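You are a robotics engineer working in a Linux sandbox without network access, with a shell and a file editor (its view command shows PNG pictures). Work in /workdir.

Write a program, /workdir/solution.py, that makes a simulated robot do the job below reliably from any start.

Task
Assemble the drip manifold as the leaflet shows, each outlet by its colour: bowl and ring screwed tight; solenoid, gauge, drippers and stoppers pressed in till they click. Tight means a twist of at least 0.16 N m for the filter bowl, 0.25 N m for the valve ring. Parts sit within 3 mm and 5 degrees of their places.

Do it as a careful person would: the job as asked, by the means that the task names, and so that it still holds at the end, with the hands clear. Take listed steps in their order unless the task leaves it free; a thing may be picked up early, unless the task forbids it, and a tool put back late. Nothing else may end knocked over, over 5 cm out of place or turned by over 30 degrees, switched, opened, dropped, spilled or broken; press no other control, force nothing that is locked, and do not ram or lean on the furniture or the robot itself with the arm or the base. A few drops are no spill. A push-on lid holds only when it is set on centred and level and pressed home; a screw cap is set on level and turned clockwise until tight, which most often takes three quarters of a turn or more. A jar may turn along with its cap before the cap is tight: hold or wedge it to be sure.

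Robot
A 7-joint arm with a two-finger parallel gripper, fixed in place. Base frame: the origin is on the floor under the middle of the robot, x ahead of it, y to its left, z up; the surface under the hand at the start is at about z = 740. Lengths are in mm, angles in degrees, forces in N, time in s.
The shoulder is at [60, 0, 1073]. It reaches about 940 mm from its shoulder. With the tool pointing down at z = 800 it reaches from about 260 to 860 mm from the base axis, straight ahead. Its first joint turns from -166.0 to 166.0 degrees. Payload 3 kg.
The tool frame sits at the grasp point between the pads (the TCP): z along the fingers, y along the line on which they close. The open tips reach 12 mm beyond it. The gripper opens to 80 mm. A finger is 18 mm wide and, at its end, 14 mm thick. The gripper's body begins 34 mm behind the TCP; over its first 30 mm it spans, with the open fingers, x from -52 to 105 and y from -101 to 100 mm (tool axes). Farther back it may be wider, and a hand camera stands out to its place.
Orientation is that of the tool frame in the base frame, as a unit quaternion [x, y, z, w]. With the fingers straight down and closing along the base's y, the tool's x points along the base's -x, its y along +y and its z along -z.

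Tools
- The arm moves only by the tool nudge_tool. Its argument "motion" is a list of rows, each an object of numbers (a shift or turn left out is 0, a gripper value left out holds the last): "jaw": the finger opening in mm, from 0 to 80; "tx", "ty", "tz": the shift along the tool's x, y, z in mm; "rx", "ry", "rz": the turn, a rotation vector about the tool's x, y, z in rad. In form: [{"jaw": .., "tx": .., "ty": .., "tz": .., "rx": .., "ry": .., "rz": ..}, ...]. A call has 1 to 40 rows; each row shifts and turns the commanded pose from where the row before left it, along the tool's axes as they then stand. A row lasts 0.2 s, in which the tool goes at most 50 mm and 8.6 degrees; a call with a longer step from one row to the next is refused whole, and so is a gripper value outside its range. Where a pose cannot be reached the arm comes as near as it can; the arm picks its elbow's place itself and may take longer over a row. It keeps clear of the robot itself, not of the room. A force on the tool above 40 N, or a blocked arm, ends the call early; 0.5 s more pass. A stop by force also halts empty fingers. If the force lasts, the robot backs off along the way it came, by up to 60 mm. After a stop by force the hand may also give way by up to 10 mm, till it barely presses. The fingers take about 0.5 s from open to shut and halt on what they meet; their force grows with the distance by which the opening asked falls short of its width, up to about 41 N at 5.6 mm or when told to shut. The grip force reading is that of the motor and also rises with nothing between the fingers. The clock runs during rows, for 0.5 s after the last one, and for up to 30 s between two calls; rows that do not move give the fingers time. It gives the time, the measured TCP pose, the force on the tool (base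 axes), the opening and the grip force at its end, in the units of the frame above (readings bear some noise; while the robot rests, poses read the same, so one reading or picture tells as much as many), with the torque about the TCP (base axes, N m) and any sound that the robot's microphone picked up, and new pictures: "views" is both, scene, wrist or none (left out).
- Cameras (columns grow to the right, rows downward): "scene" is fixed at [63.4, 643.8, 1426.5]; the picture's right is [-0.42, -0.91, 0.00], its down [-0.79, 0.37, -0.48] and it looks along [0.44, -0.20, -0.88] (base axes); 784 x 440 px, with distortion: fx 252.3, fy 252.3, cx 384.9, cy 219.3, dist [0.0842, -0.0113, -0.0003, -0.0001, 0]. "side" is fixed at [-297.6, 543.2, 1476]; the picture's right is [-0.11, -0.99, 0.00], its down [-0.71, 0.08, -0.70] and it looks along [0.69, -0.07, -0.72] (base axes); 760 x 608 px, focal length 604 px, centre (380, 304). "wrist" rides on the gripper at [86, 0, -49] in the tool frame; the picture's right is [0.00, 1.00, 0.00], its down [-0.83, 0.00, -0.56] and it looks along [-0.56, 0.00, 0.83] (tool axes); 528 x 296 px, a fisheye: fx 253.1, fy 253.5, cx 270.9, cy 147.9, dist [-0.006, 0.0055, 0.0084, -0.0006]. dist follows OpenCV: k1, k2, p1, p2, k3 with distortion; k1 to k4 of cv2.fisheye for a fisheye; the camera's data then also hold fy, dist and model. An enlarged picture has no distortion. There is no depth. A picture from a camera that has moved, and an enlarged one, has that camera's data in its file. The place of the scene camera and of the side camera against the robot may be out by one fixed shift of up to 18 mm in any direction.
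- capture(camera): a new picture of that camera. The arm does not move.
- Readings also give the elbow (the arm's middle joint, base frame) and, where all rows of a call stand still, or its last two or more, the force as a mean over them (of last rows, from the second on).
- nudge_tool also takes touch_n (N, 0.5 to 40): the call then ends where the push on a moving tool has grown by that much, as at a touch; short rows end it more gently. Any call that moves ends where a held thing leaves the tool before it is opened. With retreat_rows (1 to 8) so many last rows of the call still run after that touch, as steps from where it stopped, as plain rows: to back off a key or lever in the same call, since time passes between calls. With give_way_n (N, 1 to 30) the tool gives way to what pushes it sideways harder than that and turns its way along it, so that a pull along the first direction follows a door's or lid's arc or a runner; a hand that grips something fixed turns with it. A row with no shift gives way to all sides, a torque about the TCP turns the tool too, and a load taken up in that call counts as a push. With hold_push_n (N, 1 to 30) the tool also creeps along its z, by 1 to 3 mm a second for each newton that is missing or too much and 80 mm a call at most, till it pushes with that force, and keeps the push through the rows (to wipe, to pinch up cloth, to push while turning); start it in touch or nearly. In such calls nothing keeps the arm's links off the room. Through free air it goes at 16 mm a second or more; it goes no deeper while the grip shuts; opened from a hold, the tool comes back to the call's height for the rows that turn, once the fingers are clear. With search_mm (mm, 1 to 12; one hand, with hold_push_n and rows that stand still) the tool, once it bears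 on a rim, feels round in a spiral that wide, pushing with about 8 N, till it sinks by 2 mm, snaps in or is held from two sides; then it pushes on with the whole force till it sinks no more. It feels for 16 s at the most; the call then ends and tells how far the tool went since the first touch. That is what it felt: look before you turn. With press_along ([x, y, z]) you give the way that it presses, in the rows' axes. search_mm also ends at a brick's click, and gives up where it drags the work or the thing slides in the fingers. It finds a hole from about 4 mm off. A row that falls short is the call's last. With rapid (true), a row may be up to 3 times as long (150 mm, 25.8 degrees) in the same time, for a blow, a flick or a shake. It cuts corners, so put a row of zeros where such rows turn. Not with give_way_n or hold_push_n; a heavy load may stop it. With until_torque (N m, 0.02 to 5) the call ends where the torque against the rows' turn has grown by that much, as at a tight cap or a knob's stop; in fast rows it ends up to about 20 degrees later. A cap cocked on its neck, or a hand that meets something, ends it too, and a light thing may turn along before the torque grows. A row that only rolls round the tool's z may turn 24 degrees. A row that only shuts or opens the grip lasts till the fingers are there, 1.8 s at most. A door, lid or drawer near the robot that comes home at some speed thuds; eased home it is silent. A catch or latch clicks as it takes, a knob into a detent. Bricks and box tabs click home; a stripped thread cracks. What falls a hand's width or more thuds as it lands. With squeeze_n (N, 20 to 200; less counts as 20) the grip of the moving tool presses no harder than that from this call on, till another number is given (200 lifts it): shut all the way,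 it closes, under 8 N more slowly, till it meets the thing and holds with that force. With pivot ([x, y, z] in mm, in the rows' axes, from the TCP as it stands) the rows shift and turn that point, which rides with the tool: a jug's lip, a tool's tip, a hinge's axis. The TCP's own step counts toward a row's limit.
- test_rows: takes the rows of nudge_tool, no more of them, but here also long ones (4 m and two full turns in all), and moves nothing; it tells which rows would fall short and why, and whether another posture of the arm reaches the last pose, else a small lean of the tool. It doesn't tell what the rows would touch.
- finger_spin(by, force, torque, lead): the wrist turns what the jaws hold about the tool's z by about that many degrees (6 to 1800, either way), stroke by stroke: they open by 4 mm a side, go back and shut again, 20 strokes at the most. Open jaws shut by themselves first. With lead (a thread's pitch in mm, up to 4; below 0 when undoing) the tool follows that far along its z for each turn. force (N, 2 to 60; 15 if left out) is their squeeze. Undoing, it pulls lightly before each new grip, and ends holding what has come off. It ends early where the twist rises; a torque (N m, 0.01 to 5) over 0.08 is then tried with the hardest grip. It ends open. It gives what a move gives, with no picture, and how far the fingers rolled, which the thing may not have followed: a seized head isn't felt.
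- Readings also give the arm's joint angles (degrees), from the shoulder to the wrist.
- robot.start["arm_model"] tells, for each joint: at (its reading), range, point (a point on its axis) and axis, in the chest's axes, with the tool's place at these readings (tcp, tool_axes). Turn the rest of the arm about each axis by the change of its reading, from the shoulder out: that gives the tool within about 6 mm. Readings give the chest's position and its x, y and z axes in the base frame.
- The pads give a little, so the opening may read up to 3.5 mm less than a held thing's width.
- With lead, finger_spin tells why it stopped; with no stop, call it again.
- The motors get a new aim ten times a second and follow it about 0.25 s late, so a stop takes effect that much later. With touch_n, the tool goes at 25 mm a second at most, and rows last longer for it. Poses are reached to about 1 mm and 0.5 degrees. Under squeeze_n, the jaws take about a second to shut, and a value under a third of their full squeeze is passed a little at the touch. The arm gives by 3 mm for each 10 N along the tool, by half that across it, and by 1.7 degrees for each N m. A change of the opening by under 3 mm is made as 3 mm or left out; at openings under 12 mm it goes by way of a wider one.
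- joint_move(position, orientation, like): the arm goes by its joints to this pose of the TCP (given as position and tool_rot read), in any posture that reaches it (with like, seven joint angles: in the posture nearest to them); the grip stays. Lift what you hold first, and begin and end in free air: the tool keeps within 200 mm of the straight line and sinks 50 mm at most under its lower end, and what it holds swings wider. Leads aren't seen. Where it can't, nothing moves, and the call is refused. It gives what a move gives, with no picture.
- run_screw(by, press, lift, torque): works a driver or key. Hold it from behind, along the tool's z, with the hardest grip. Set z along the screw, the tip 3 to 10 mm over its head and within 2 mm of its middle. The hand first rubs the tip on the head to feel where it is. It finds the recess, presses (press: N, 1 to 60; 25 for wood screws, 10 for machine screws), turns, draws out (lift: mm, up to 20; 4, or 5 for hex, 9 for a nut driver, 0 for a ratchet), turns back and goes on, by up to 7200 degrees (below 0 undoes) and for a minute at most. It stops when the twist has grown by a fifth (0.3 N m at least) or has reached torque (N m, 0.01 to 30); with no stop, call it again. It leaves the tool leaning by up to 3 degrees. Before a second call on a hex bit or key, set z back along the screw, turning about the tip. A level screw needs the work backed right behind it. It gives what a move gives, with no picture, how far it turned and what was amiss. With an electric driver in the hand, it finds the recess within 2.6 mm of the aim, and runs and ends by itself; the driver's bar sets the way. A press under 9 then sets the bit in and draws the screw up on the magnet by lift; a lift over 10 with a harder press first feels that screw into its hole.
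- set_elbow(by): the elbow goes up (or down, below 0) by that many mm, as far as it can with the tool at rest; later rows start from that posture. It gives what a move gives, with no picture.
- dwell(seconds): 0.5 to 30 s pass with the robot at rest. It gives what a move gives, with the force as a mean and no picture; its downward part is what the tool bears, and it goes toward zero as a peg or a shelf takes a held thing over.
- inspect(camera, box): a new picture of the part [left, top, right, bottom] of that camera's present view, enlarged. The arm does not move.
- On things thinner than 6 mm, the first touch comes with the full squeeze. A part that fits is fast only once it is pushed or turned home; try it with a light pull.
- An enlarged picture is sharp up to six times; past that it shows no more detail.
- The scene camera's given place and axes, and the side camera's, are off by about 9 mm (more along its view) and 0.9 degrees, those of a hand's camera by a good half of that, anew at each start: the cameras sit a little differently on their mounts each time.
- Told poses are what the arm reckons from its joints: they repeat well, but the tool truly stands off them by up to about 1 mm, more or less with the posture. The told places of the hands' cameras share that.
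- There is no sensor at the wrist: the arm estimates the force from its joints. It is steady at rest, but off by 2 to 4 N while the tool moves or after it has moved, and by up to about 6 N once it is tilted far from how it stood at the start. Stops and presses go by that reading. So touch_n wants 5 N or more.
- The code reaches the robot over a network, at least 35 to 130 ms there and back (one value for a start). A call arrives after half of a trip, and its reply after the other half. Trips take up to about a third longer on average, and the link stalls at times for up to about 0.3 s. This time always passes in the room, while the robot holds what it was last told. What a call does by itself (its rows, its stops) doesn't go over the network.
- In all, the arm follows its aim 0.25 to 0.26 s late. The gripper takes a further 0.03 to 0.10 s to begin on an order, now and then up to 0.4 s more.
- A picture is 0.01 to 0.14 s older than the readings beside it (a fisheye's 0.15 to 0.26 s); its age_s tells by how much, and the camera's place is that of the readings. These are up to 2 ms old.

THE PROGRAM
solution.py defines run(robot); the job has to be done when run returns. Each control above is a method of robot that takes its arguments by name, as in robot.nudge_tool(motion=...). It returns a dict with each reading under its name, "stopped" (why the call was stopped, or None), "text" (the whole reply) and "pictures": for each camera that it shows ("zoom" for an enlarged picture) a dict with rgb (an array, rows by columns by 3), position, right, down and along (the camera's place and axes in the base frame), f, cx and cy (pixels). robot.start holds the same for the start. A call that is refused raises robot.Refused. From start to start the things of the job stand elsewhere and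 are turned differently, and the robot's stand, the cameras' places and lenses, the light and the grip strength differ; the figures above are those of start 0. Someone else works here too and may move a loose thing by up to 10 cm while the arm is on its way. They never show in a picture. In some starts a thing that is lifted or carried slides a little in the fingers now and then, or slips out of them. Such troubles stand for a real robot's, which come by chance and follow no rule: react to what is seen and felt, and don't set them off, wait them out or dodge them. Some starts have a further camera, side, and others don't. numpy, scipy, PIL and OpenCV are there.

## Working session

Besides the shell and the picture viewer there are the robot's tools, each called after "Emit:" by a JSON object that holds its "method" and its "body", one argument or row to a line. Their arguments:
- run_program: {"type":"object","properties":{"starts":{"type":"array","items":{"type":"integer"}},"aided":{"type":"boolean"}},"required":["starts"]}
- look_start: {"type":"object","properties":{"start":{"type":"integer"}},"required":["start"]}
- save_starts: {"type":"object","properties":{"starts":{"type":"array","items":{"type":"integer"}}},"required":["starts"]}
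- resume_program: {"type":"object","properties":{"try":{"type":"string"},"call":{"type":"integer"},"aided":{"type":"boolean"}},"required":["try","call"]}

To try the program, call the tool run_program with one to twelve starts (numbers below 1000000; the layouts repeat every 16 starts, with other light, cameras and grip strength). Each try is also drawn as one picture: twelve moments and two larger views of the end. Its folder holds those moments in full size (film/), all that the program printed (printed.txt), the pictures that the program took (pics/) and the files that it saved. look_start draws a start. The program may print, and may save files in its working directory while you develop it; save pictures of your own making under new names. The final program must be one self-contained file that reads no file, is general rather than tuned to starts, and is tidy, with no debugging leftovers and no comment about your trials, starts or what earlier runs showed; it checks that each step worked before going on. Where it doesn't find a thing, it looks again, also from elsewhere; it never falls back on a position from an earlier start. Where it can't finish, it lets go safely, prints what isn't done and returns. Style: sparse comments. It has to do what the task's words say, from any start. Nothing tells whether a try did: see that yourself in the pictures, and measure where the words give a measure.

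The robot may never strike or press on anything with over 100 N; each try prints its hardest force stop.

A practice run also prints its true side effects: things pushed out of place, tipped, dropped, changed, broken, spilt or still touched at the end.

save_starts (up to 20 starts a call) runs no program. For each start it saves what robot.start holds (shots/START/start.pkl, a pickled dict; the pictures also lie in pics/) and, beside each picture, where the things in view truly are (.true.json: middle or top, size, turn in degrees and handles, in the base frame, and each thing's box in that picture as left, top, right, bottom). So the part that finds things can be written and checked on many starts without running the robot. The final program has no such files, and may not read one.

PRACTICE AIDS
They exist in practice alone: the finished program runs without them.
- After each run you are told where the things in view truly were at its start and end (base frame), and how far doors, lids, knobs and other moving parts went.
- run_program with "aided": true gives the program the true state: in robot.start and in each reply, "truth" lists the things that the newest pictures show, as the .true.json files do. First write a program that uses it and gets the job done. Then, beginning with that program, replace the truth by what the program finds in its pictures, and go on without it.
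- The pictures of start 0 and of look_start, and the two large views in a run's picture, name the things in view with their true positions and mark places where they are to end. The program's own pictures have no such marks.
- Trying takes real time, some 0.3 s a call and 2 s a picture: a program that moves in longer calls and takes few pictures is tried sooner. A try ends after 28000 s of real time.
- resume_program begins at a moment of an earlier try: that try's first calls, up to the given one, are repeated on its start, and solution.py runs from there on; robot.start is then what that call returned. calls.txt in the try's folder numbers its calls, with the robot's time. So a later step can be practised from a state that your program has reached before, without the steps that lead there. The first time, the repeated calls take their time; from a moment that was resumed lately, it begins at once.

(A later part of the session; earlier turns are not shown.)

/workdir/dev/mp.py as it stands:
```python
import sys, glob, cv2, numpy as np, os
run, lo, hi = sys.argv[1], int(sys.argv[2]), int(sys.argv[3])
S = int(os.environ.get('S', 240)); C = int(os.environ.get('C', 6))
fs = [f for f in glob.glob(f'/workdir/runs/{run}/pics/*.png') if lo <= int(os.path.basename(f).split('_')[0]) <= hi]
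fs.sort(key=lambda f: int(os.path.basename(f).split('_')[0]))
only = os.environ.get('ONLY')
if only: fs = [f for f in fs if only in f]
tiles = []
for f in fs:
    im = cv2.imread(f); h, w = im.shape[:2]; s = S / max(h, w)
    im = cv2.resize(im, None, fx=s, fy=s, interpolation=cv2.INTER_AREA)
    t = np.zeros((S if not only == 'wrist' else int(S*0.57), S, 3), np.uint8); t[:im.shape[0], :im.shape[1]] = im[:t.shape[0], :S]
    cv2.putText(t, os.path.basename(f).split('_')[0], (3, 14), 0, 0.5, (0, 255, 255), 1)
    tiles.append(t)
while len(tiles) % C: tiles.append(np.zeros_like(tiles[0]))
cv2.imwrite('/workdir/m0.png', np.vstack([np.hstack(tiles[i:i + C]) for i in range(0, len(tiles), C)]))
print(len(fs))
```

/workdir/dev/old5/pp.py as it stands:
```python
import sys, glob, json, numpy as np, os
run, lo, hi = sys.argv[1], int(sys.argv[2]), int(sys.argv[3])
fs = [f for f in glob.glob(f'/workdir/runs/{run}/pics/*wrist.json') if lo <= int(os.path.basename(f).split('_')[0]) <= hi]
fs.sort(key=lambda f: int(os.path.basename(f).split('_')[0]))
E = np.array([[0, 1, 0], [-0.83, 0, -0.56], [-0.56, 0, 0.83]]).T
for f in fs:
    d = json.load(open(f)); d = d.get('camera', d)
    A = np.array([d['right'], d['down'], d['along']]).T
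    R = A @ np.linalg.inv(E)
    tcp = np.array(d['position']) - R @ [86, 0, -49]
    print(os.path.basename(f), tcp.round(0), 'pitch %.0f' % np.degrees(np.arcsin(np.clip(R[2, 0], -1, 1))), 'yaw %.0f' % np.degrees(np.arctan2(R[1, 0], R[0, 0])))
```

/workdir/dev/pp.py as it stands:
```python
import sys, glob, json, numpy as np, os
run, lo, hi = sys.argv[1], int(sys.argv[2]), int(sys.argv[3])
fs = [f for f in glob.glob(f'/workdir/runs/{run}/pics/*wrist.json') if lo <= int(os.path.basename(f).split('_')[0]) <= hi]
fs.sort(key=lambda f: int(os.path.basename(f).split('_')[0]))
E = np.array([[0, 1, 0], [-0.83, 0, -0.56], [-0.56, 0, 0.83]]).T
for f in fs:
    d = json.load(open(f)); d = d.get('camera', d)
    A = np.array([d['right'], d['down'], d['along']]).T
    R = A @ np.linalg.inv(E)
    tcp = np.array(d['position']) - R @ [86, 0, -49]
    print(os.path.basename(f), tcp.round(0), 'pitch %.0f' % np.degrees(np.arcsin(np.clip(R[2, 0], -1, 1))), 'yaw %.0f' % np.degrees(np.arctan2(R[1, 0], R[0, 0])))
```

Emit:
{"method": "run_program", "body": {
  "starts": [224,226,256,258,232,233,234,235,236,237,238,239]
}}

```text
start 224: the program ran to its end; ended at 1260 s after 1153 calls; force stops 0; side effects: none; picture: runs/033_start224/film.png
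truly, at the start (base frame, mm): filter screen middle [369.0, 741.0, 775.0], turned -96.0 degrees; valve diaphragm middle [258.0, 789.0, 749.0], turned 127.0 degrees; diaphragm spring middle [324.0, 711.0, 749.0], turned 100.0 degrees; valve bonnet middle [132.0, 687.0, 756.0], turned 115.0 degrees; filter bowl middle [16.0, 615.0, 763.0], turned -159.0 degrees; valve ring middle [100.0, 559.0, 749.0], turned -71.0 degrees; valve solenoid middle [747.0, 291.0, 753.0], turned -137.0 degrees; pressure gauge middle [688.0, 175.0, 758.0], turned -149.0 degrees; red dripper middle [319.0, 293.0, 750.0], turned -149.0 degrees; blue dripper middle [716.0, 469.0, 750.0], turned -167.0 degrees; black outlet stopper middle [679.0, 91.0, 750.0], turned -105.0 degrees; green dripper middle [497.0, 502.0, 750.0], turned -129.0 degrees; green dripper middle [546.0, 297.0, 750.0], turned -108.0 degrees; red dripper middle [543.0, 552.0, 750.0], turned 100.0 degrees; blue dripper middle [749.0, 397.0, 750.0], turned 85.0 degrees; black outlet stopper middle [575.0, 462.0, 752.0], turned -165.0 degrees
truly, at the end (base frame, mm): filter screen middle [248.0, 601.0, 805.0], turned -93.0 degrees; valve diaphragm middle [304.0, 545.0, 810.0], turned 176.0 degrees; diaphragm spring middle [304.0, 545.0, 814.0], turned 67.0 degrees; valve bonnet middle [304.0, 545.0, 824.0], turned 86.0 degrees; filter bowl middle [248.0, 601.0, 826.0], turned -118.0 degrees; valve ring middle [303.0, 546.0, 807.0], turned -42.0 degrees; valve solenoid middle [304.0, 545.0, 855.0], turned -17.0 degrees; pressure gauge middle [350.0, 499.0, 808.0], turned 86.0 degrees; red dripper middle [374.0, 444.0, 813.0], turned -101.0 degrees; blue dripper middle [403.0, 416.0, 813.0], turned -66.0 degrees;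 black outlet stopper middle [431.0, 388.0, 807.0], turned -102.0 degrees; green dripper middle [404.0, 474.0, 813.0], turned -14.0 degrees; green dripper middle [459.0, 360.0, 813.0], turned -33.0 degrees; red dripper middle [432.0, 446.0, 813.0], turned 6.0 degrees; blue dripper middle [461.0, 418.0, 813.0], turned -16.0 degrees; black outlet stopper middle [489.0, 389.0, 807.0], turned -170.0 degrees

start 226: the program ran to its end; ended at 1247 s after 1075 calls; force stops 0; side effects: none; picture: runs/033_start226/film.png
truly, at the start (base frame, mm): filter screen middle [270.0, 697.0, 775.0], turned -35.0 degrees; valve diaphragm middle [187.0, 439.0, 749.0], turned -106.0 degrees; diaphragm spring middle [349.0, 312.0, 749.0], turned 87.0 degrees; valve bonnet middle [209.0, 552.0, 756.0], turned 130.0 degrees; filter bowl middle [257.0, 610.0, 763.0], turned -37.0 degrees; valve ring middle [310.0, 436.0, 749.0], turned -51.0 degrees; valve solenoid middle [809.0, 178.0, 753.0], turned -40.0 degrees; pressure gauge middle [795.0, 78.0, 758.0], turned -132.0 degrees; red dripper middle [873.0, 334.0, 750.0], turned 18.0 degrees; blue dripper middle [831.0, 292.0, 750.0], turned -99.0 degrees; black outlet stopper middle [766.0, 131.0, 752.0], turned -111.0 degrees; green dripper middle [667.0, 400.0, 750.0], turned 24.0 degrees; green dripper middle [457.0, 264.0, 750.0], turned 38.0 degrees; red dripper middle [460.0, 195.0, 750.0], turned -43.0 degrees; blue dripper middle [698.0, 204.0, 750.0], turned -119.0 degrees; black outlet stopper middle [508.0, 284.0, 752.0], turned -166.0 degrees
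truly, at the end (base frame, mm): filter screen middle [355.0, 565.0, 805.0], turned -44.0 degrees; valve diaphragm middle [410.0, 509.0, 810.0], turned -121.0 degrees; diaphragm spring middle [411.0, 509.0, 814.0], turned 104.0 degrees; valve bonnet middle [411.0, 509.0, 824.0], turned 129.0 degrees; filter bowl middle [355.0, 565.0, 826.0], turned 66.0 degrees; valve ring middle [410.0, 510.0, 807.0], turned -6.0 degrees; valve solenoid middle [411.0, 509.0, 855.0], turned 71.0 degrees; pressure gauge middle [457.0, 463.0, 808.0], turned 102.0 degrees; red dripper middle [481.0, 408.0, 813.0], turned -73.0 degrees; blue dripper middle [568.0, 381.0, 813.0], turned -33.0 degrees; black outlet stopper middle [538.0, 352.0, 807.0], turned -85.0 degrees; green dripper middle [566.0, 323.0, 813.0], turned -24.0 degrees; green dripper middle [511.0, 438.0, 813.0], turned -22.0 degrees; red dripper middle [539.0, 410.0, 813.0], turned -36.0 degrees; blue dripper middle [510.0, 380.0, 813.0], turned -66.0 degrees; black outlet stopper middle [596.0, 353.0, 807.0], turned -144.0 degrees

start 256: the program ran to its end; ended at 1923 s after 1847 calls; force stops 0; side effects: none; picture: runs/033_start256/film.png
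truly, at the start (base frame, mm): filter screen middle [369.0, 741.0, 775.0], turned -96.0 degrees; valve diaphragm middle [258.0, 789.0, 749.0], turned 127.0 degrees; diaphragm spring middle [324.0, 711.0, 749.0], turned 100.0 degrees; valve bonnet middle [132.0, 687.0, 756.0], turned 115.0 degrees; filter bowl middle [16.0, 615.0, 763.0], turned -159.0 degrees; valve ring middle [100.0, 559.0, 749.0], turned -71.0 degrees; valve solenoid middle [747.0, 291.0, 753.0], turned -137.0 degrees; pressure gauge middle [688.0, 175.0, 758.0], turned -149.0 degrees; red dripper middle [319.0, 293.0, 750.0], turned -149.0 degrees; blue dripper middle [716.0, 469.0, 750.0], turned -167.0 degrees; black outlet stopper middle [679.0, 91.0, 750.0], turned -105.0 degrees; green dripper middle [497.0, 502.0, 750.0], turned -129.0 degrees; green dripper middle [546.0, 297.0, 750.0], turned -108.0 degrees; red dripper middle [543.0, 552.0, 750.0], turned 100.0 degrees; blue dripper middle [749.0, 397.0, 750.0], turned 85.0 degrees; black outlet stopper middle [575.0, 462.0, 752.0], turned -165.0 degrees
truly, at the end (base frame, mm): filter screen middle [247.0, 602.0, 805.0], turned -90.0 degrees; valve diaphragm middle [301.0, 546.0, 810.0], turned 137.0 degrees; diaphragm spring middle [301.0, 546.0, 814.0], turned 86.0 degrees; valve bonnet middle [301.0, 546.0, 824.0], turned 65.0 degrees; filter bowl middle [247.0, 601.0, 826.0], turned -149.0 degrees; valve ring middle [302.0, 546.0, 807.0], turned -28.0 degrees; valve solenoid middle [301.0, 546.0, 855.0], turned 49.0 degrees; pressure gauge middle [348.0, 499.0, 808.0], turned 86.0 degrees; red dripper middle [373.0, 445.0, 813.0], turned -93.0 degrees; blue dripper middle [401.0, 417.0, 813.0], turned -96.0 degrees; black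 outlet stopper middle [429.0, 388.0, 807.0], turned -79.0 degrees; green dripper middle [512.0, 431.0, 750.0], turned -139.0 degrees; green dripper middle [403.0, 475.0, 813.0], turned 25.0 degrees; red dripper middle [431.0, 446.0, 813.0], turned 16.0 degrees; blue dripper middle [459.0, 418.0, 813.0], turned -16.0 degrees; black outlet stopper middle [487.0, 390.0, 807.0], turned -171.0 degrees
Stopped, as the green dripper couldn't be fitted (the green dripper isn't where it was). Not fitted: green dripper.

start 258: the program ran to its end; ended at 1315 s after 1109 calls; force stops 0; side effects: none; picture: runs/033_start258/film.png
truly, at the start (base frame, mm): filter screen middle [270.0, 697.0, 775.0], turned -35.0 degrees; valve diaphragm middle [187.0, 439.0, 749.0], turned -106.0 degrees; diaphragm spring middle [349.0, 312.0, 749.0], turned 87.0 degrees; valve bonnet middle [209.0, 552.0, 756.0], turned 130.0 degrees; filter bowl middle [257.0, 610.0, 763.0], turned -37.0 degrees; valve ring middle [310.0, 436.0, 749.0], turned -51.0 degrees; valve solenoid middle [809.0, 178.0, 753.0], turned -40.0 degrees; pressure gauge middle [795.0, 78.0, 758.0], turned -132.0 degrees; red dripper middle [873.0, 334.0, 750.0], turned 18.0 degrees; blue dripper middle [831.0, 292.0, 750.0], turned -99.0 degrees; black outlet stopper middle [766.0, 131.0, 752.0], turned -111.0 degrees; green dripper middle [667.0, 400.0, 750.0], turned 24.0 degrees; green dripper middle [457.0, 264.0, 750.0], turned 38.0 degrees; red dripper middle [460.0, 195.0, 750.0], turned -43.0 degrees; blue dripper middle [698.0, 204.0, 750.0], turned -119.0 degrees; black outlet stopper middle [508.0, 284.0, 752.0], turned -166.0 degrees
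truly, at the end (base frame, mm): filter screen middle [353.0, 568.0, 805.0], turned -46.0 degrees; valve diaphragm middle [408.0, 513.0, 810.0], turned -120.0 degrees; diaphragm spring middle [407.0, 513.0, 814.0], turned 133.0 degrees; valve bonnet middle [407.0, 513.0, 824.0], turned 116.0 degrees; filter bowl middle [352.0, 568.0, 826.0], turned 67.0 degrees; valve ring middle [407.0, 513.0, 807.0], turned -4.0 degrees; valve solenoid middle [407.0, 513.0, 855.0], turned 74.0 degrees; pressure gauge middle [454.0, 466.0, 808.0], turned 88.0 degrees; red dripper middle [479.0, 412.0, 813.0], turned -76.0 degrees; blue dripper middle [565.0, 385.0, 813.0], turned -68.0 degrees; black outlet stopper middle [535.0, 355.0, 807.0], turned -85.0 degrees; green dripper middle [563.0, 327.0, 813.0], turned -68.0 degrees; green dripper middle [508.0, 441.0, 813.0], turned -26.0 degrees; red dripper middle [537.0, 413.0, 813.0], turned -37.0 degrees; blue dripper middle [507.0, 383.0, 813.0], turned -74.0 degrees; black outlet stopper middle [593.0, 356.0, 807.0], turned -145.0 degrees

start 232: the program ran to its end; ended at 1395 s after 1192 calls; force stops 0; side effects: none; picture: runs/033_start232/film.png
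truly, at the start (base frame, mm): filter screen middle [290.0, 837.0, 775.0], turned -172.0 degrees; valve diaphragm middle [146.0, 526.0, 749.0], turned 96.0 degrees; diaphragm spring middle [148.0, 614.0, 749.0], turned -108.0 degrees; valve bonnet middle [242.0, 613.0, 756.0], turned 38.0 degrees; filter bowl middle [452.0, 742.0, 763.0], turned -163.0 degrees; valve ring middle [285.0, 398.0, 749.0], turned 33.0 degrees; valve solenoid middle [738.0, 417.0, 753.0], turned -92.0 degrees; pressure gauge middle [585.0, 564.0, 758.0], turned -19.0 degrees; red dripper middle [534.0, 323.0, 750.0], turned -151.0 degrees; blue dripper middle [407.0, 429.0, 750.0], turned -154.0 degrees; black outlet stopper middle [861.0, 191.0, 752.0], turned -120.0 degrees; green dripper middle [427.0, 223.0, 750.0], turned 22.0 degrees; green dripper middle [797.0, 49.0, 750.0], turned -170.0 degrees; red dripper middle [803.0, 142.0, 750.0], turned -120.0 degrees; blue dripper middle [643.0, 472.0, 750.0], turned -175.0 degrees; black outlet stopper middle [440.0, 364.0, 752.0], turned 117.0 degrees
truly, at the end (base frame, mm): filter screen middle [389.0, 600.0, 805.0], turned 112.0 degrees; valve diaphragm middle [445.0, 544.0, 810.0], turned 77.0 degrees; diaphragm spring middle [445.0, 544.0, 814.0], turned -133.0 degrees; valve bonnet middle [445.0, 545.0, 824.0], turned 38.0 degrees; filter bowl middle [390.0, 600.0, 826.0], turned 149.0 degrees; valve ring middle [445.0, 545.0, 807.0], turned 83.0 degrees; valve solenoid middle [445.0, 545.0, 855.0], turned 54.0 degrees; pressure gauge middle [492.0, 498.0, 808.0], turned 127.0 degrees; red dripper middle [516.0, 444.0, 813.0], turned -60.0 degrees; blue dripper middle [603.0, 417.0, 813.0], turned -47.0 degrees; black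 outlet stopper middle [631.0, 389.0, 807.0], turned -140.0 degrees; green dripper middle [546.0, 473.0, 813.0], turned -26.0 degrees; green dripper middle [601.0, 359.0, 813.0], turned -69.0 degrees; red dripper middle [574.0, 445.0, 813.0], turned -34.0 degrees; blue dripper middle [545.0, 415.0, 813.0], turned -22.0 degrees; black outlet stopper middle [573.0, 387.0, 807.0], turned 136.0 degrees

start 233: the program ran to its end; ended at 1248 s after 1029 calls; force stops 0; side effects: none; picture: runs/033_start233/film.png
truly, at the start (base frame, mm): filter screen middle [309.0, 673.0, 775.0], turned 52.0 degrees; valve diaphragm middle [139.0, 756.0, 749.0], turned -38.0 degrees; diaphragm spring middle [-42.0, 797.0, 749.0], turned 36.0 degrees; valve bonnet middle [143.0, 471.0, 756.0], turned -107.0 degrees; filter bowl middle [42.0, 635.0, 763.0], turned -151.0 degrees; valve ring middle [103.0, 564.0, 749.0], turned 38.0 degrees; valve solenoid middle [631.0, 227.0, 753.0], turned -25.0 degrees; pressure gauge middle [570.0, 415.0, 758.0], turned 130.0 degrees; red dripper middle [424.0, 568.0, 750.0], turned -25.0 degrees; blue dripper middle [425.0, 165.0, 750.0], turned -94.0 degrees; black outlet stopper middle [706.0, 119.0, 752.0], turned 55.0 degrees; green dripper middle [478.0, 80.0, 750.0], turned -70.0 degrees; green dripper middle [407.0, 257.0, 750.0], turned -124.0 degrees; red dripper middle [542.0, 80.0, 750.0], turned -169.0 degrees; blue dripper middle [293.0, 335.0, 750.0], turned 164.0 degrees; black outlet stopper middle [260.0, 376.0, 752.0], turned 20.0 degrees
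truly, at the end (base frame, mm): filter screen middle [250.0, 599.0, 805.0], turned 75.0 degrees; valve diaphragm middle [304.0, 543.0, 810.0], turned -84.0 degrees; diaphragm spring middle [304.0, 542.0, 814.0], turned 19.0 degrees; valve bonnet middle [303.0, 542.0, 824.0], turned -123.0 degrees; filter bowl middle [249.0, 599.0, 826.0], turned -156.0 degrees; valve ring middle [304.0, 543.0, 807.0], turned 62.0 degrees; valve solenoid middle [303.0, 542.0, 855.0], turned -49.0 degrees; pressure gauge middle [350.0, 496.0, 808.0], turned 63.0 degrees; red dripper middle [375.0, 442.0, 813.0], turned -79.0 degrees; blue dripper middle [403.0, 413.0, 813.0], turned -33.0 degrees; black outlet stopper middle [489.0, 386.0, 807.0], turned 95.0 degrees; green dripper middle [405.0, 471.0, 813.0], turned -7.0 degrees; green dripper middle [459.0, 356.0, 813.0], turned -68.0 degrees; red dripper middle [433.0, 443.0, 813.0], turned 5.0 degrees; blue dripper middle [461.0, 414.0, 813.0], turned -4.0 degrees; black outlet stopper middle [431.0, 385.0, 807.0], turned 15.0 degrees

start 234: the program ran to its end; ended at 1134 s after 1021 calls; force stops 0; side effects: none; picture: runs/033_start234/film.png
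truly, at the start (base frame, mm): filter screen middle [101.0, 702.0, 775.0], turned -137.0 degrees; valve diaphragm middle [224.0, 703.0, 749.0], turned 83.0 degrees; diaphragm spring middle [190.0, 773.0, 749.0], turned 70.0 degrees; valve bonnet middle [126.0, 456.0, 756.0], turned 58.0 degrees; filter bowl middle [-3.0, 680.0, 763.0], turned 86.0 degrees; valve ring middle [-70.0, 616.0, 749.0], turned -72.0 degrees; valve solenoid middle [656.0, 193.0, 753.0], turned -128.0 degrees; pressure gauge middle [610.0, 108.0, 758.0], turned -33.0 degrees; red dripper middle [170.0, 306.0, 750.0], turned -43.0 degrees; blue dripper middle [610.0, 364.0, 750.0], turned 58.0 degrees; black outlet stopper middle [584.0, 192.0, 752.0], turned -62.0 degrees; green dripper middle [540.0, 225.0, 750.0], turned 95.0 degrees; green dripper middle [227.0, 280.0, 750.0], turned -172.0 degrees; red dripper middle [373.0, 125.0, 750.0], turned -68.0 degrees; blue dripper middle [282.0, 234.0, 750.0], turned -127.0 degrees; black outlet stopper middle [253.0, 377.0, 752.0], turned -116.0 degrees
truly, at the end (base frame, mm): filter screen middle [177.0, 599.0, 805.0], turned -118.0 degrees; valve diaphragm middle [232.0, 544.0, 810.0], turned 113.0 degrees; diaphragm spring middle [232.0, 544.0, 814.0], turned 108.0 degrees; valve bonnet middle [232.0, 544.0, 824.0], turned 58.0 degrees; filter bowl middle [177.0, 599.0, 826.0], turned 71.0 degrees; valve ring middle [232.0, 544.0, 807.0], turned -86.0 degrees; valve solenoid middle [232.0, 544.0, 855.0], turned 14.0 degrees; pressure gauge middle [279.0, 498.0, 808.0], turned -174.0 degrees; red dripper middle [362.0, 445.0, 813.0], turned -7.0 degrees; blue dripper middle [332.0, 415.0, 813.0], turned -44.0 degrees; black outlet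 stopper middle [361.0, 387.0, 807.0], turned -65.0 degrees; green dripper middle [389.0, 359.0, 813.0], turned -24.0 degrees; green dripper middle [333.0, 473.0, 813.0], turned 39.0 degrees; red dripper middle [304.0, 443.0, 813.0], turned -54.0 degrees; blue dripper middle [390.0, 417.0, 813.0], turned -16.0 degrees; black outlet stopper middle [419.0, 388.0, 807.0], turned -169.0 degrees

start 235: the program ran to its end; ended at 1269 s after 1070 calls; force stops 0; side effects: none; picture: runs/033_start235/film.png
truly, at the start (base frame, mm): filter screen middle [567.0, 475.0, 775.0], turned 34.0 degrees; valve diaphragm middle [678.0, 232.0, 749.0], turned 130.0 degrees; diaphragm spring middle [477.0, 243.0, 749.0], turned 172.0 degrees; valve bonnet middle [401.0, 129.0, 756.0], turned -73.0 degrees; filter bowl middle [566.0, 279.0, 763.0], turned -33.0 degrees; valve ring middle [419.0, 400.0, 749.0], turned 162.0 degrees; valve solenoid middle [461.0, -15.0, 753.0], turned -92.0 degrees; pressure gauge middle [713.0, -412.0, 758.0], turned -155.0 degrees; red dripper middle [539.0, -531.0, 750.0], turned -94.0 degrees; blue dripper middle [369.0, -323.0, 750.0], turned 104.0 degrees; black outlet stopper middle [546.0, -260.0, 752.0], turned 66.0 degrees; green dripper middle [345.0, -172.0, 750.0], turned -136.0 degrees; green dripper middle [442.0, -239.0, 750.0], turned 93.0 degrees; red dripper middle [407.0, -68.0, 750.0], turned -145.0 degrees; blue dripper middle [350.0, -249.0, 750.0], turned -135.0 degrees; black outlet stopper middle [340.0, -112.0, 752.0], turned -97.0 degrees
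truly, at the end (base frame, mm): filter screen middle [557.0, 148.0, 805.0], turned 24.0 degrees; valve diaphragm middle [555.0, 69.0, 810.0], turned 154.0 degrees; diaphragm spring middle [555.0, 69.0, 814.0], turned 173.0 degrees; valve bonnet middle [556.0, 70.0, 824.0], turned -95.0 degrees; filter bowl middle [557.0, 148.0, 826.0], turned 67.0 degrees; valve ring middle [555.0, 70.0, 807.0], turned 19.0 degrees; valve solenoid middle [556.0, 70.0, 855.0], turned -39.0 degrees; pressure gauge middle [554.0, 4.0, 808.0], turned 79.0 degrees; red dripper middle [532.0, -52.0, 813.0], turned -122.0 degrees; blue dripper middle [573.0, -132.0, 813.0], turned -60.0 degrees; black outlet stopper middle [572.0, -172.0, 807.0], turned 56.0 degrees; green dripper middle [574.0, -52.0, 813.0], turned -52.0 degrees; green dripper middle [530.0, -172.0, 813.0], turned -92.0 degrees; red dripper middle [573.0, -92.0, 813.0], turned -61.0 degrees; blue dripper middle [531.0, -92.0, 813.0], turned -90.0 degrees; black outlet stopper middle [531.0, -132.0, 807.0], turned -131.0 degrees

start 236: the program ran to its end; ended at 1178 s after 1056 calls; force stops 0; side effects: none; picture: runs/033_start236/film.png
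truly, at the start (base frame, mm): filter screen middle [638.0, 262.0, 775.0], turned -40.0 degrees; valve diaphragm middle [441.0, 114.0, 749.0], turned 20.0 degrees; diaphragm spring middle [511.0, 479.0, 749.0], turned 144.0 degrees; valve bonnet middle [476.0, 334.0, 756.0], turned 26.0 degrees; filter bowl middle [767.0, 30.0, 763.0], turned -125.0 degrees; valve ring middle [515.0, 68.0, 749.0], turned 178.0 degrees; valve solenoid middle [714.0, -299.0, 753.0], turned -178.0 degrees; pressure gauge middle [490.0, -458.0, 758.0], turned -14.0 degrees; red dripper middle [576.0, -459.0, 750.0], turned -111.0 degrees; blue dripper middle [769.0, -118.0, 750.0], turned 9.0 degrees; black outlet stopper middle [421.0, -371.0, 752.0], turned 177.0 degrees; green dripper middle [443.0, -228.0, 750.0], turned 48.0 degrees; green dripper middle [426.0, -59.0, 750.0], turned 111.0 degrees; red dripper middle [651.0, -324.0, 750.0], turned -148.0 degrees; blue dripper middle [463.0, -293.0, 750.0], turned -126.0 degrees; black outlet stopper middle [657.0, -409.0, 752.0], turned 33.0 degrees
truly, at the end (base frame, mm): filter screen middle [652.0, 151.0, 805.0], turned -66.0 degrees; valve diaphragm middle [652.0, 74.0, 810.0], turned -1.0 degrees; diaphragm spring middle [652.0, 73.0, 814.0], turned 79.0 degrees; valve bonnet middle [652.0, 74.0, 824.0], turned -33.0 degrees; filter bowl middle [652.0, 151.0, 826.0], turned -80.0 degrees; valve ring middle [651.0, 73.0, 807.0], turned -130.0 degrees; valve solenoid middle [652.0, 74.0, 855.0], turned -102.0 degrees; pressure gauge middle [651.0, 7.0, 808.0], turned -110.0 degrees; red dripper middle [630.0, -48.0, 813.0], turned -122.0 degrees; blue dripper middle [630.0, -88.0, 813.0], turned -89.0 degrees; black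 outlet stopper middle [629.0, -128.0, 807.0], turned -110.0 degrees; green dripper middle [672.0, -49.0, 813.0], turned -48.0 degrees; green dripper middle [629.0, -168.0, 813.0], turned -78.0 degrees; red dripper middle [672.0, -89.0, 813.0], turned -67.0 degrees; blue dripper middle [671.0, -129.0, 813.0], turned -91.0 degrees; black outlet stopper middle [671.0, -169.0, 807.0], turned 73.0 degrees

start 237: the program ran to its end; ended at 1193 s after 1075 calls; force stops 0; side effects: none; picture: runs/033_start237/film.png
truly, at the start (base frame, mm): filter screen middle [230.0, 649.0, 775.0], turned 64.0 degrees; valve diaphragm middle [376.0, 640.0, 749.0], turned 146.0 degrees; diaphragm spring middle [134.0, 568.0, 749.0], turned -56.0 degrees; valve bonnet middle [143.0, 496.0, 756.0], turned 134.0 degrees; filter bowl middle [204.0, 453.0, 763.0], turned 103.0 degrees; valve ring middle [68.0, 635.0, 749.0], turned -47.0 degrees; valve solenoid middle [345.0, 368.0, 753.0], turned -103.0 degrees; pressure gauge middle [638.0, 43.0, 758.0], turned 180.0 degrees; red dripper middle [525.0, 493.0, 750.0], turned -49.0 degrees; blue dripper middle [374.0, 301.0, 750.0], turned -101.0 degrees; black outlet stopper middle [440.0, 165.0, 752.0], turned 81.0 degrees; green dripper middle [551.0, 21.0, 750.0], turned 44.0 degrees; green dripper middle [287.0, 250.0, 750.0], turned 103.0 degrees; red dripper middle [595.0, 501.0, 750.0], turned 131.0 degrees; blue dripper middle [730.0, 340.0, 750.0], turned 66.0 degrees; black outlet stopper middle [279.0, 311.0, 752.0], turned -127.0 degrees
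truly, at the end (base frame, mm): filter screen middle [282.0, 564.0, 805.0], turned 34.0 degrees; valve diaphragm middle [337.0, 509.0, 810.0], turned 116.0 degrees; diaphragm spring middle [336.0, 509.0, 814.0], turned -69.0 degrees; valve bonnet middle [336.0, 509.0, 824.0], turned 124.0 degrees; filter bowl middle [282.0, 565.0, 826.0], turned 159.0 degrees; valve ring middle [337.0, 510.0, 807.0], turned -73.0 degrees; valve solenoid middle [336.0, 509.0, 855.0], turned -74.0 degrees; pressure gauge middle [384.0, 463.0, 808.0], turned 24.0 degrees; red dripper middle [408.0, 409.0, 813.0], turned -75.0 degrees; blue dripper middle [437.0, 380.0, 813.0], turned -54.0 degrees; black outlet stopper middle [465.0, 352.0, 807.0], turned 76.0 degrees; green dripper middle [438.0, 438.0, 813.0], turned -6.0 degrees; green dripper middle [493.0, 324.0, 813.0], turned -47.0 degrees; red dripper middle [466.0, 410.0, 813.0], turned 7.0 degrees; blue dripper middle [495.0, 382.0, 813.0], turned -3.0 degrees; black outlet stopper middle [523.0, 354.0, 807.0], turned 167.0 degrees

start 238: the program ran to its end; ended at 1242 s after 1048 calls; force stops 0; side effects: none; picture: runs/033_start238/film.png
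truly, at the start (base frame, mm): filter screen middle [103.0, 763.0, 775.0], turned 113.0 degrees; valve diaphragm middle [-153.0, 646.0, 749.0], turned -154.0 degrees; diaphragm spring middle [164.0, 628.0, 749.0], turned 92.0 degrees; valve bonnet middle [26.0, 548.0, 756.0], turned -126.0 degrees; filter bowl middle [142.0, 344.0, 763.0], turned -161.0 degrees; valve ring middle [63.0, 421.0, 749.0], turned 102.0 degrees; valve solenoid middle [629.0, 159.0, 753.0], turned -159.0 degrees; pressure gauge middle [605.0, 395.0, 758.0], turned 140.0 degrees; red dripper middle [530.0, 436.0, 750.0], turned -115.0 degrees; blue dripper middle [650.0, 52.0, 750.0], turned 62.0 degrees; black outlet stopper middle [732.0, 158.0, 752.0], turned -23.0 degrees; green dripper middle [391.0, 240.0, 750.0], turned -73.0 degrees; green dripper middle [297.0, 247.0, 750.0], turned 180.0 degrees; red dripper middle [347.0, 130.0, 750.0], turned 156.0 degrees; blue dripper middle [760.0, 235.0, 750.0], turned 10.0 degrees; black outlet stopper middle [234.0, 395.0, 752.0], turned 20.0 degrees
truly, at the end (base frame, mm): filter screen middle [246.0, 532.0, 805.0], turned 107.0 degrees; valve diaphragm middle [302.0, 477.0, 810.0], turned 124.0 degrees; diaphragm spring middle [302.0, 477.0, 814.0], turned 88.0 degrees; valve bonnet middle [301.0, 477.0, 824.0], turned -177.0 degrees; filter bowl middle [247.0, 532.0, 826.0], turned -150.0 degrees; valve ring middle [302.0, 477.0, 807.0], turned 92.0 degrees; valve solenoid middle [301.0, 477.0, 855.0], turned 136.0 degrees; pressure gauge middle [349.0, 430.0, 808.0], turned 60.0 degrees; red dripper middle [374.0, 376.0, 813.0], turned -71.0 degrees; blue dripper middle [402.0, 348.0, 813.0], turned -62.0 degrees; black outlet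 stopper middle [488.0, 321.0, 807.0], turned 4.0 degrees; green dripper middle [458.0, 291.0, 813.0], turned -40.0 degrees; green dripper middle [403.0, 406.0, 813.0], turned -5.0 degrees; red dripper middle [432.0, 377.0, 813.0], turned -17.0 degrees; blue dripper middle [460.0, 349.0, 813.0], turned 7.0 degrees; black outlet stopper middle [430.0, 319.0, 807.0], turned -43.0 degrees

start 239: the program ran to its end; ended at 1264 s after 1088 calls; force stops 0; side effects: none; picture: runs/033_start239/film.png
truly, at the start (base frame, mm): filter screen middle [413.0, 656.0, 775.0], turned -156.0 degrees; valve diaphragm middle [362.0, 778.0, 749.0], turned 136.0 degrees; diaphragm spring middle [326.0, 347.0, 749.0], turned 114.0 degrees; valve bonnet middle [278.0, 783.0, 756.0], turned -130.0 degrees; filter bowl middle [244.0, 622.0, 763.0], turned -19.0 degrees; valve ring middle [271.0, 428.0, 749.0], turned 175.0 degrees; valve solenoid middle [411.0, 261.0, 753.0], turned 97.0 degrees; pressure gauge middle [680.0, 2.0, 758.0], turned -145.0 degrees; red dripper middle [503.0, 108.0, 750.0], turned 171.0 degrees; blue dripper middle [621.0, 559.0, 750.0], turned 166.0 degrees; black outlet stopper middle [728.0, 35.0, 752.0], turned -11.0 degrees; green dripper middle [776.0, 439.0, 750.0], turned 132.0 degrees; green dripper middle [667.0, 386.0, 750.0], turned 60.0 degrees; red dripper middle [444.0, 335.0, 750.0], turned -43.0 degrees; blue dripper middle [567.0, 51.0, 750.0], turned -108.0 degrees; black outlet stopper middle [468.0, 196.0, 752.0], turned -163.0 degrees
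truly, at the end (base frame, mm): filter screen middle [353.0, 565.0, 805.0], turned -156.0 degrees; valve diaphragm middle [408.0, 510.0, 810.0], turned 115.0 degrees; diaphragm spring middle [408.0, 510.0, 814.0], turned 91.0 degrees; valve bonnet middle [408.0, 511.0, 824.0], turned -130.0 degrees; filter bowl middle [353.0, 566.0, 826.0], turned 57.0 degrees; valve ring middle [408.0, 511.0, 807.0], turned -168.0 degrees; valve solenoid middle [408.0, 511.0, 855.0], turned 6.0 degrees; pressure gauge middle [455.0, 464.0, 808.0], turned 166.0 degrees; red dripper middle [538.0, 412.0, 813.0], turned -24.0 degrees; blue dripper middle [508.0, 382.0, 813.0], turned -74.0 degrees; black outlet stopper middle [536.0, 354.0, 807.0], turned 48.0 degrees; green dripper middle [565.0, 325.0, 813.0], turned -36.0 degrees; green dripper middle [509.0, 440.0, 813.0], turned -15.0 degrees; red dripper middle [480.0, 410.0, 813.0], turned -43.0 degrees; blue dripper middle [566.0, 383.0, 813.0], turned -25.0 degrees; black outlet stopper middle [594.0, 355.0, 807.0], turned -137.0 degrees
```

```bash
cd /workdir/dev; cmp final.py ../solution.py && echo same; ls -d ../runs/03[23]* | tr '\n' ' '; echo; python pp.py 033_start256 900 2000 | awk '{printf "%s; ", $0} END {print ""}' | sed 's/_wrist.json//g' | cut -c1-3500; C=10 S=160 python mp.py 033_start256 1040 1260
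```

```text
same
../runs/033_start224 ../runs/033_start226 ../runs/033_start232 ../runs/033_start233 ../runs/033_start234 ../runs/033_start235 ../runs/033_start236 ../runs/033_start237 ../runs/033_start238 ../runs/033_start239 ../runs/033_start256 ../runs/033_start258 
900 [317. 296. 818.] pitch 40 yaw -85; 947 [714. 469. 817.] pitch 10 yaw 12; 969 [391. 272. 817.] pitch 10 yaw -81; 984 [394. 267. 817.] pitch 44 yaw 99; 1031 [673.  93. 815.] pitch -0 yaw -15; 1049 [678. 188. 816.] pitch -0 yaw -13; 1068 [675. 187. 818.] pitch 45 yaw -14; 1117 [514. 434. 817.] pitch 9 yaw -138; 1122 [537. 424. 954.] pitch 30 yaw 165; 1128 [517. 403. 953.] pitch 30 yaw 105; 1138 [515. 434. 816.] pitch 10 yaw -139; 1143 [537. 424. 954.] pitch 30 yaw 165; 1148 [482. 437. 954.] pitch 30 yaw -15; 1155 [515. 435. 816.] pitch 10 yaw -139; 1160 [537. 424. 954.] pitch 30 yaw 165; 1166 [483. 422. 954.] pitch 30 yaw 15; 1173 [514. 435. 816.] pitch 10 yaw -139; 1178 [538. 424. 954.] pitch 30 yaw 165; 1183 [491. 409. 954.] pitch 30 yaw 45; 1192 [ 95. 598. 994.] pitch 30 yaw -75; 1196 [296. 414. 994.] pitch 30 yaw -115; 1199 [480. 230. 993.] pitch 30 yaw -115; 1204 [664.  46. 994.] pitch 30 yaw -115; 1208 [804. 143. 988.] pitch 10 yaw -115; 1212 [640. 408. 993.] pitch 30 yaw -75; 1218 [468. 548. 995.] pitch 20 yaw -75; 1224 [295. 690. 987.] pitch 10 yaw -75; 1229 [515. 435. 816.] pitch 10 yaw -138; 1234 [538. 424. 954.] pitch 30 yaw 165; 1240 [519. 427. 956.] pitch 20 yaw -15; 1248 [515. 435. 816.] pitch 10 yaw -139; 1253 [538. 424. 954.] pitch 30 yaw 165; 1259 [520. 432. 956.] pitch 20 yaw 15; 1271 [515. 434. 816.] pitch 10 yaw -139; 1276 [538. 424. 954.] pitch 30 yaw 165; 1281 [509. 439. 956.] pitch 20 yaw 105; 1289 [-10. 715. 994.] pitch 30 yaw -175; 1294 [172. 539. 993.] pitch 30 yaw -155; 1298 [355.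 355. 993.] pitch 30 yaw -155; 1301 [540. 171. 994.] pitch 30 yaw -155; 1305 [676. 343. 994.] pitch 20 yaw 165; 1312 [534. 515. 994.] pitch 30 yaw 165; 1318 [351. 699. 994.] pitch 30 yaw 165; 1325 [ 34. 677. 994.] pitch 30 yaw -155; 1329 [213. 501. 994.] pitch 30 yaw -135; 1333 [396. 317. 994.] pitch 30 yaw -135; 1336 [586. 125. 994.] pitch 30 yaw -155; 1341 [730. 274. 994.] pitch 20 yaw -115; 1347 [547. 458. 994.] pitch 20 yaw -115; 1352 [354. 651. 995.] pitch 20 yaw -155; 1356 [143. 748. 972.] pitch -0 yaw -115; 1361 [515. 434. 816.] pitch 10 yaw -139; 1366 [538. 424. 954.] pitch 30 yaw 165; 1371 [504. 402. 954.] pitch 30 yaw 75; 1380 [515. 435. 816.] pitch 10 yaw -139; 1385 [538. 424. 954.] pitch 30 yaw 165; 1391 [517. 436. 956.] pitch 19 yaw 45; 1401 [514. 434. 816.] pitch 10 yaw -139; 1406 [538. 423. 954.] pitch 30 yaw 165; 1412 [554. 416. 951.] pitch 10 yaw -15; 1422 [515. 434. 816.] pitch 10 yaw -138; 1427 [538. 423. 953.] pitch 30 yaw 165; 1433 [555. 441. 951.] pitch 10 yaw 15; 1443 [515. 434. 816.] pitch 10 yaw -139; 1448 [537. 423. 954.] pitch 30 yaw 165; 1453 [543. 462. 951.] pitch 10 yaw 45; 1462 [ 95. 598. 994.] pitch 30 yaw -75; 1465 [297. 414. 994.] pitch 30 yaw -115; 1468 [481. 230. 994.] pitch 30 yaw -115; 1473 [664.  46. 994.] pitch 30 yaw -115; 1477 [804. 142. 987.] pitch 10 yaw -115; 1481 [640. 407. 994.] pitch 30 yaw -75; 1487 [468. 548. 995.] pitch 20 yaw -75; 1493 [295. 690. 987.] pitch 10 yaw -75; 1498 [515. 434. 816.] pitch 10 yaw -138; 1503 [537. 424. 953.] pitch 30 yaw 165; 1509 [589. 409. 939.] pitch -0 yaw -15; 1523 [514. 435. 816.] pitch 10 yaw -138; 1528 [537. 424. 954.] pitch 30 yaw 165; 1534 [589. 451. 940.] pitch -0 yaw 15; 1545 [514. 434. 816.] pitch 10 yaw -138; 1550 [537. 424. 954.] pitch 30 yaw 165; 1556 [568. 487. 940.] pitch -0 yaw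 45; 1566 [514. 433. 817.] pitch 10 yaw -139; 1571 [537. 423. 954.] pitch 30 yaw 165; 1577 [498. 474. 951.] pitch 10 yaw 105; 1584 [-10. 715. 993.] pitch 30 yaw -175;
88
```

View /workdir/m0.png

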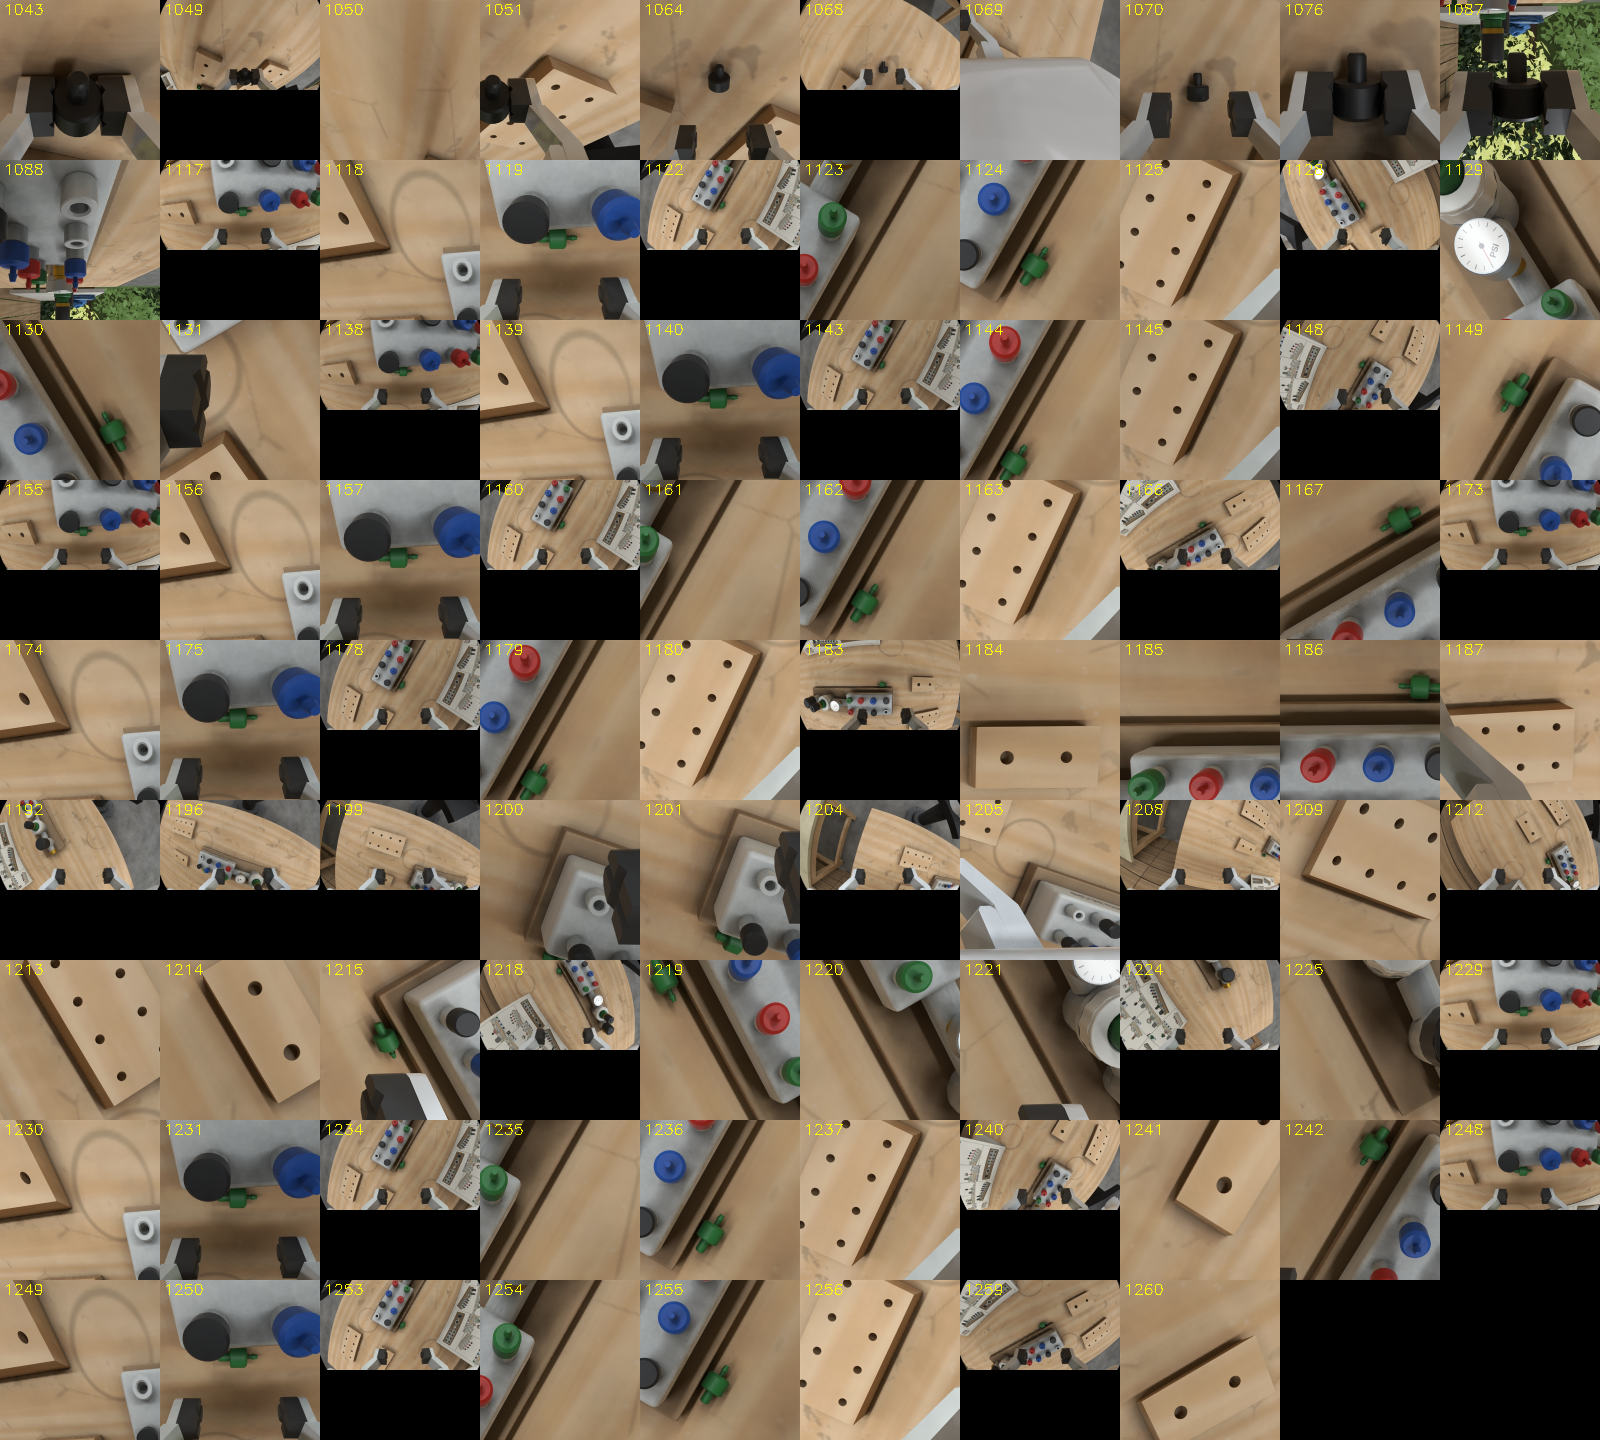

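```bash
cd /workdir/dev; ls; cmp final.py ../solution.py && echo same; wc -l final.py; ls ../runs | tail -15
```

```text
benches.pkl
cal0.py
cal1.py
cal6.npy
cal6b.npy
cal_32.pkl
cal_33.pkl
cal_34.pkl
cal_36.pkl
cal_37.pkl
cal_40.pkl
cal_43.pkl
cal_44.pkl
cal_45.pkl
cal_46.pkl
data.py
data2.py
dbg.py
debug.py
e1.py
e2.py
e3.py
e3lib.py
ed1.py
ed2.py
ed3.py
ed4.py
ed5.py
ed6.py
final.py
lib.py
log.txt
mc.py
mc0.txt
mc1.txt
meas.py
mk.sh
mkscenes.py
mock.py
mont.py
mp.py
o1.txt
o2.txt
old
old2
old3
old4
old5
p1_core.py
p2a_model.py
p2b_parts.py
p3_arm.py
p4a_manifold.py
p4a_old.py
p4b_parts.py
p4c_bench.py
p4d_track.py
p5_arm.py
p6_plan.py
p6b_grasp.py
p7_look.py
p8_job.py
ph1.py
ph2.py
pp.py
raw.py
s1.py
s2.py
s224.py
s226.py
s227.py
s228.py
s242.py
s243.py
scenes.pkl
sub.py
t0.txt
t1.py
t10.py
t11.py
t12.py
t13.py
t14.py
t15.py
t16.py
t17.py
t18.py
t19.py
t2.py
t20.py
t21.py
t22.py
t23.py
t24.py
t25.py
t26.py
t27.py
t3.py
t30.py
t31.py
t32.py
t33.py
t34.py
t4.py
t5.py
t6.py
t7.py
t8.py
t9.py
v1.py
v2.py
v3.py
v4.py
x_drop.py
xlib.py
same
2197 final.py
031_start241
031_start242
031_start243
033_start224
033_start226
033_start232
033_start233
033_start234
033_start235
033_start236
033_start237
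033_start238
033_start239
033_start256
033_start258
```

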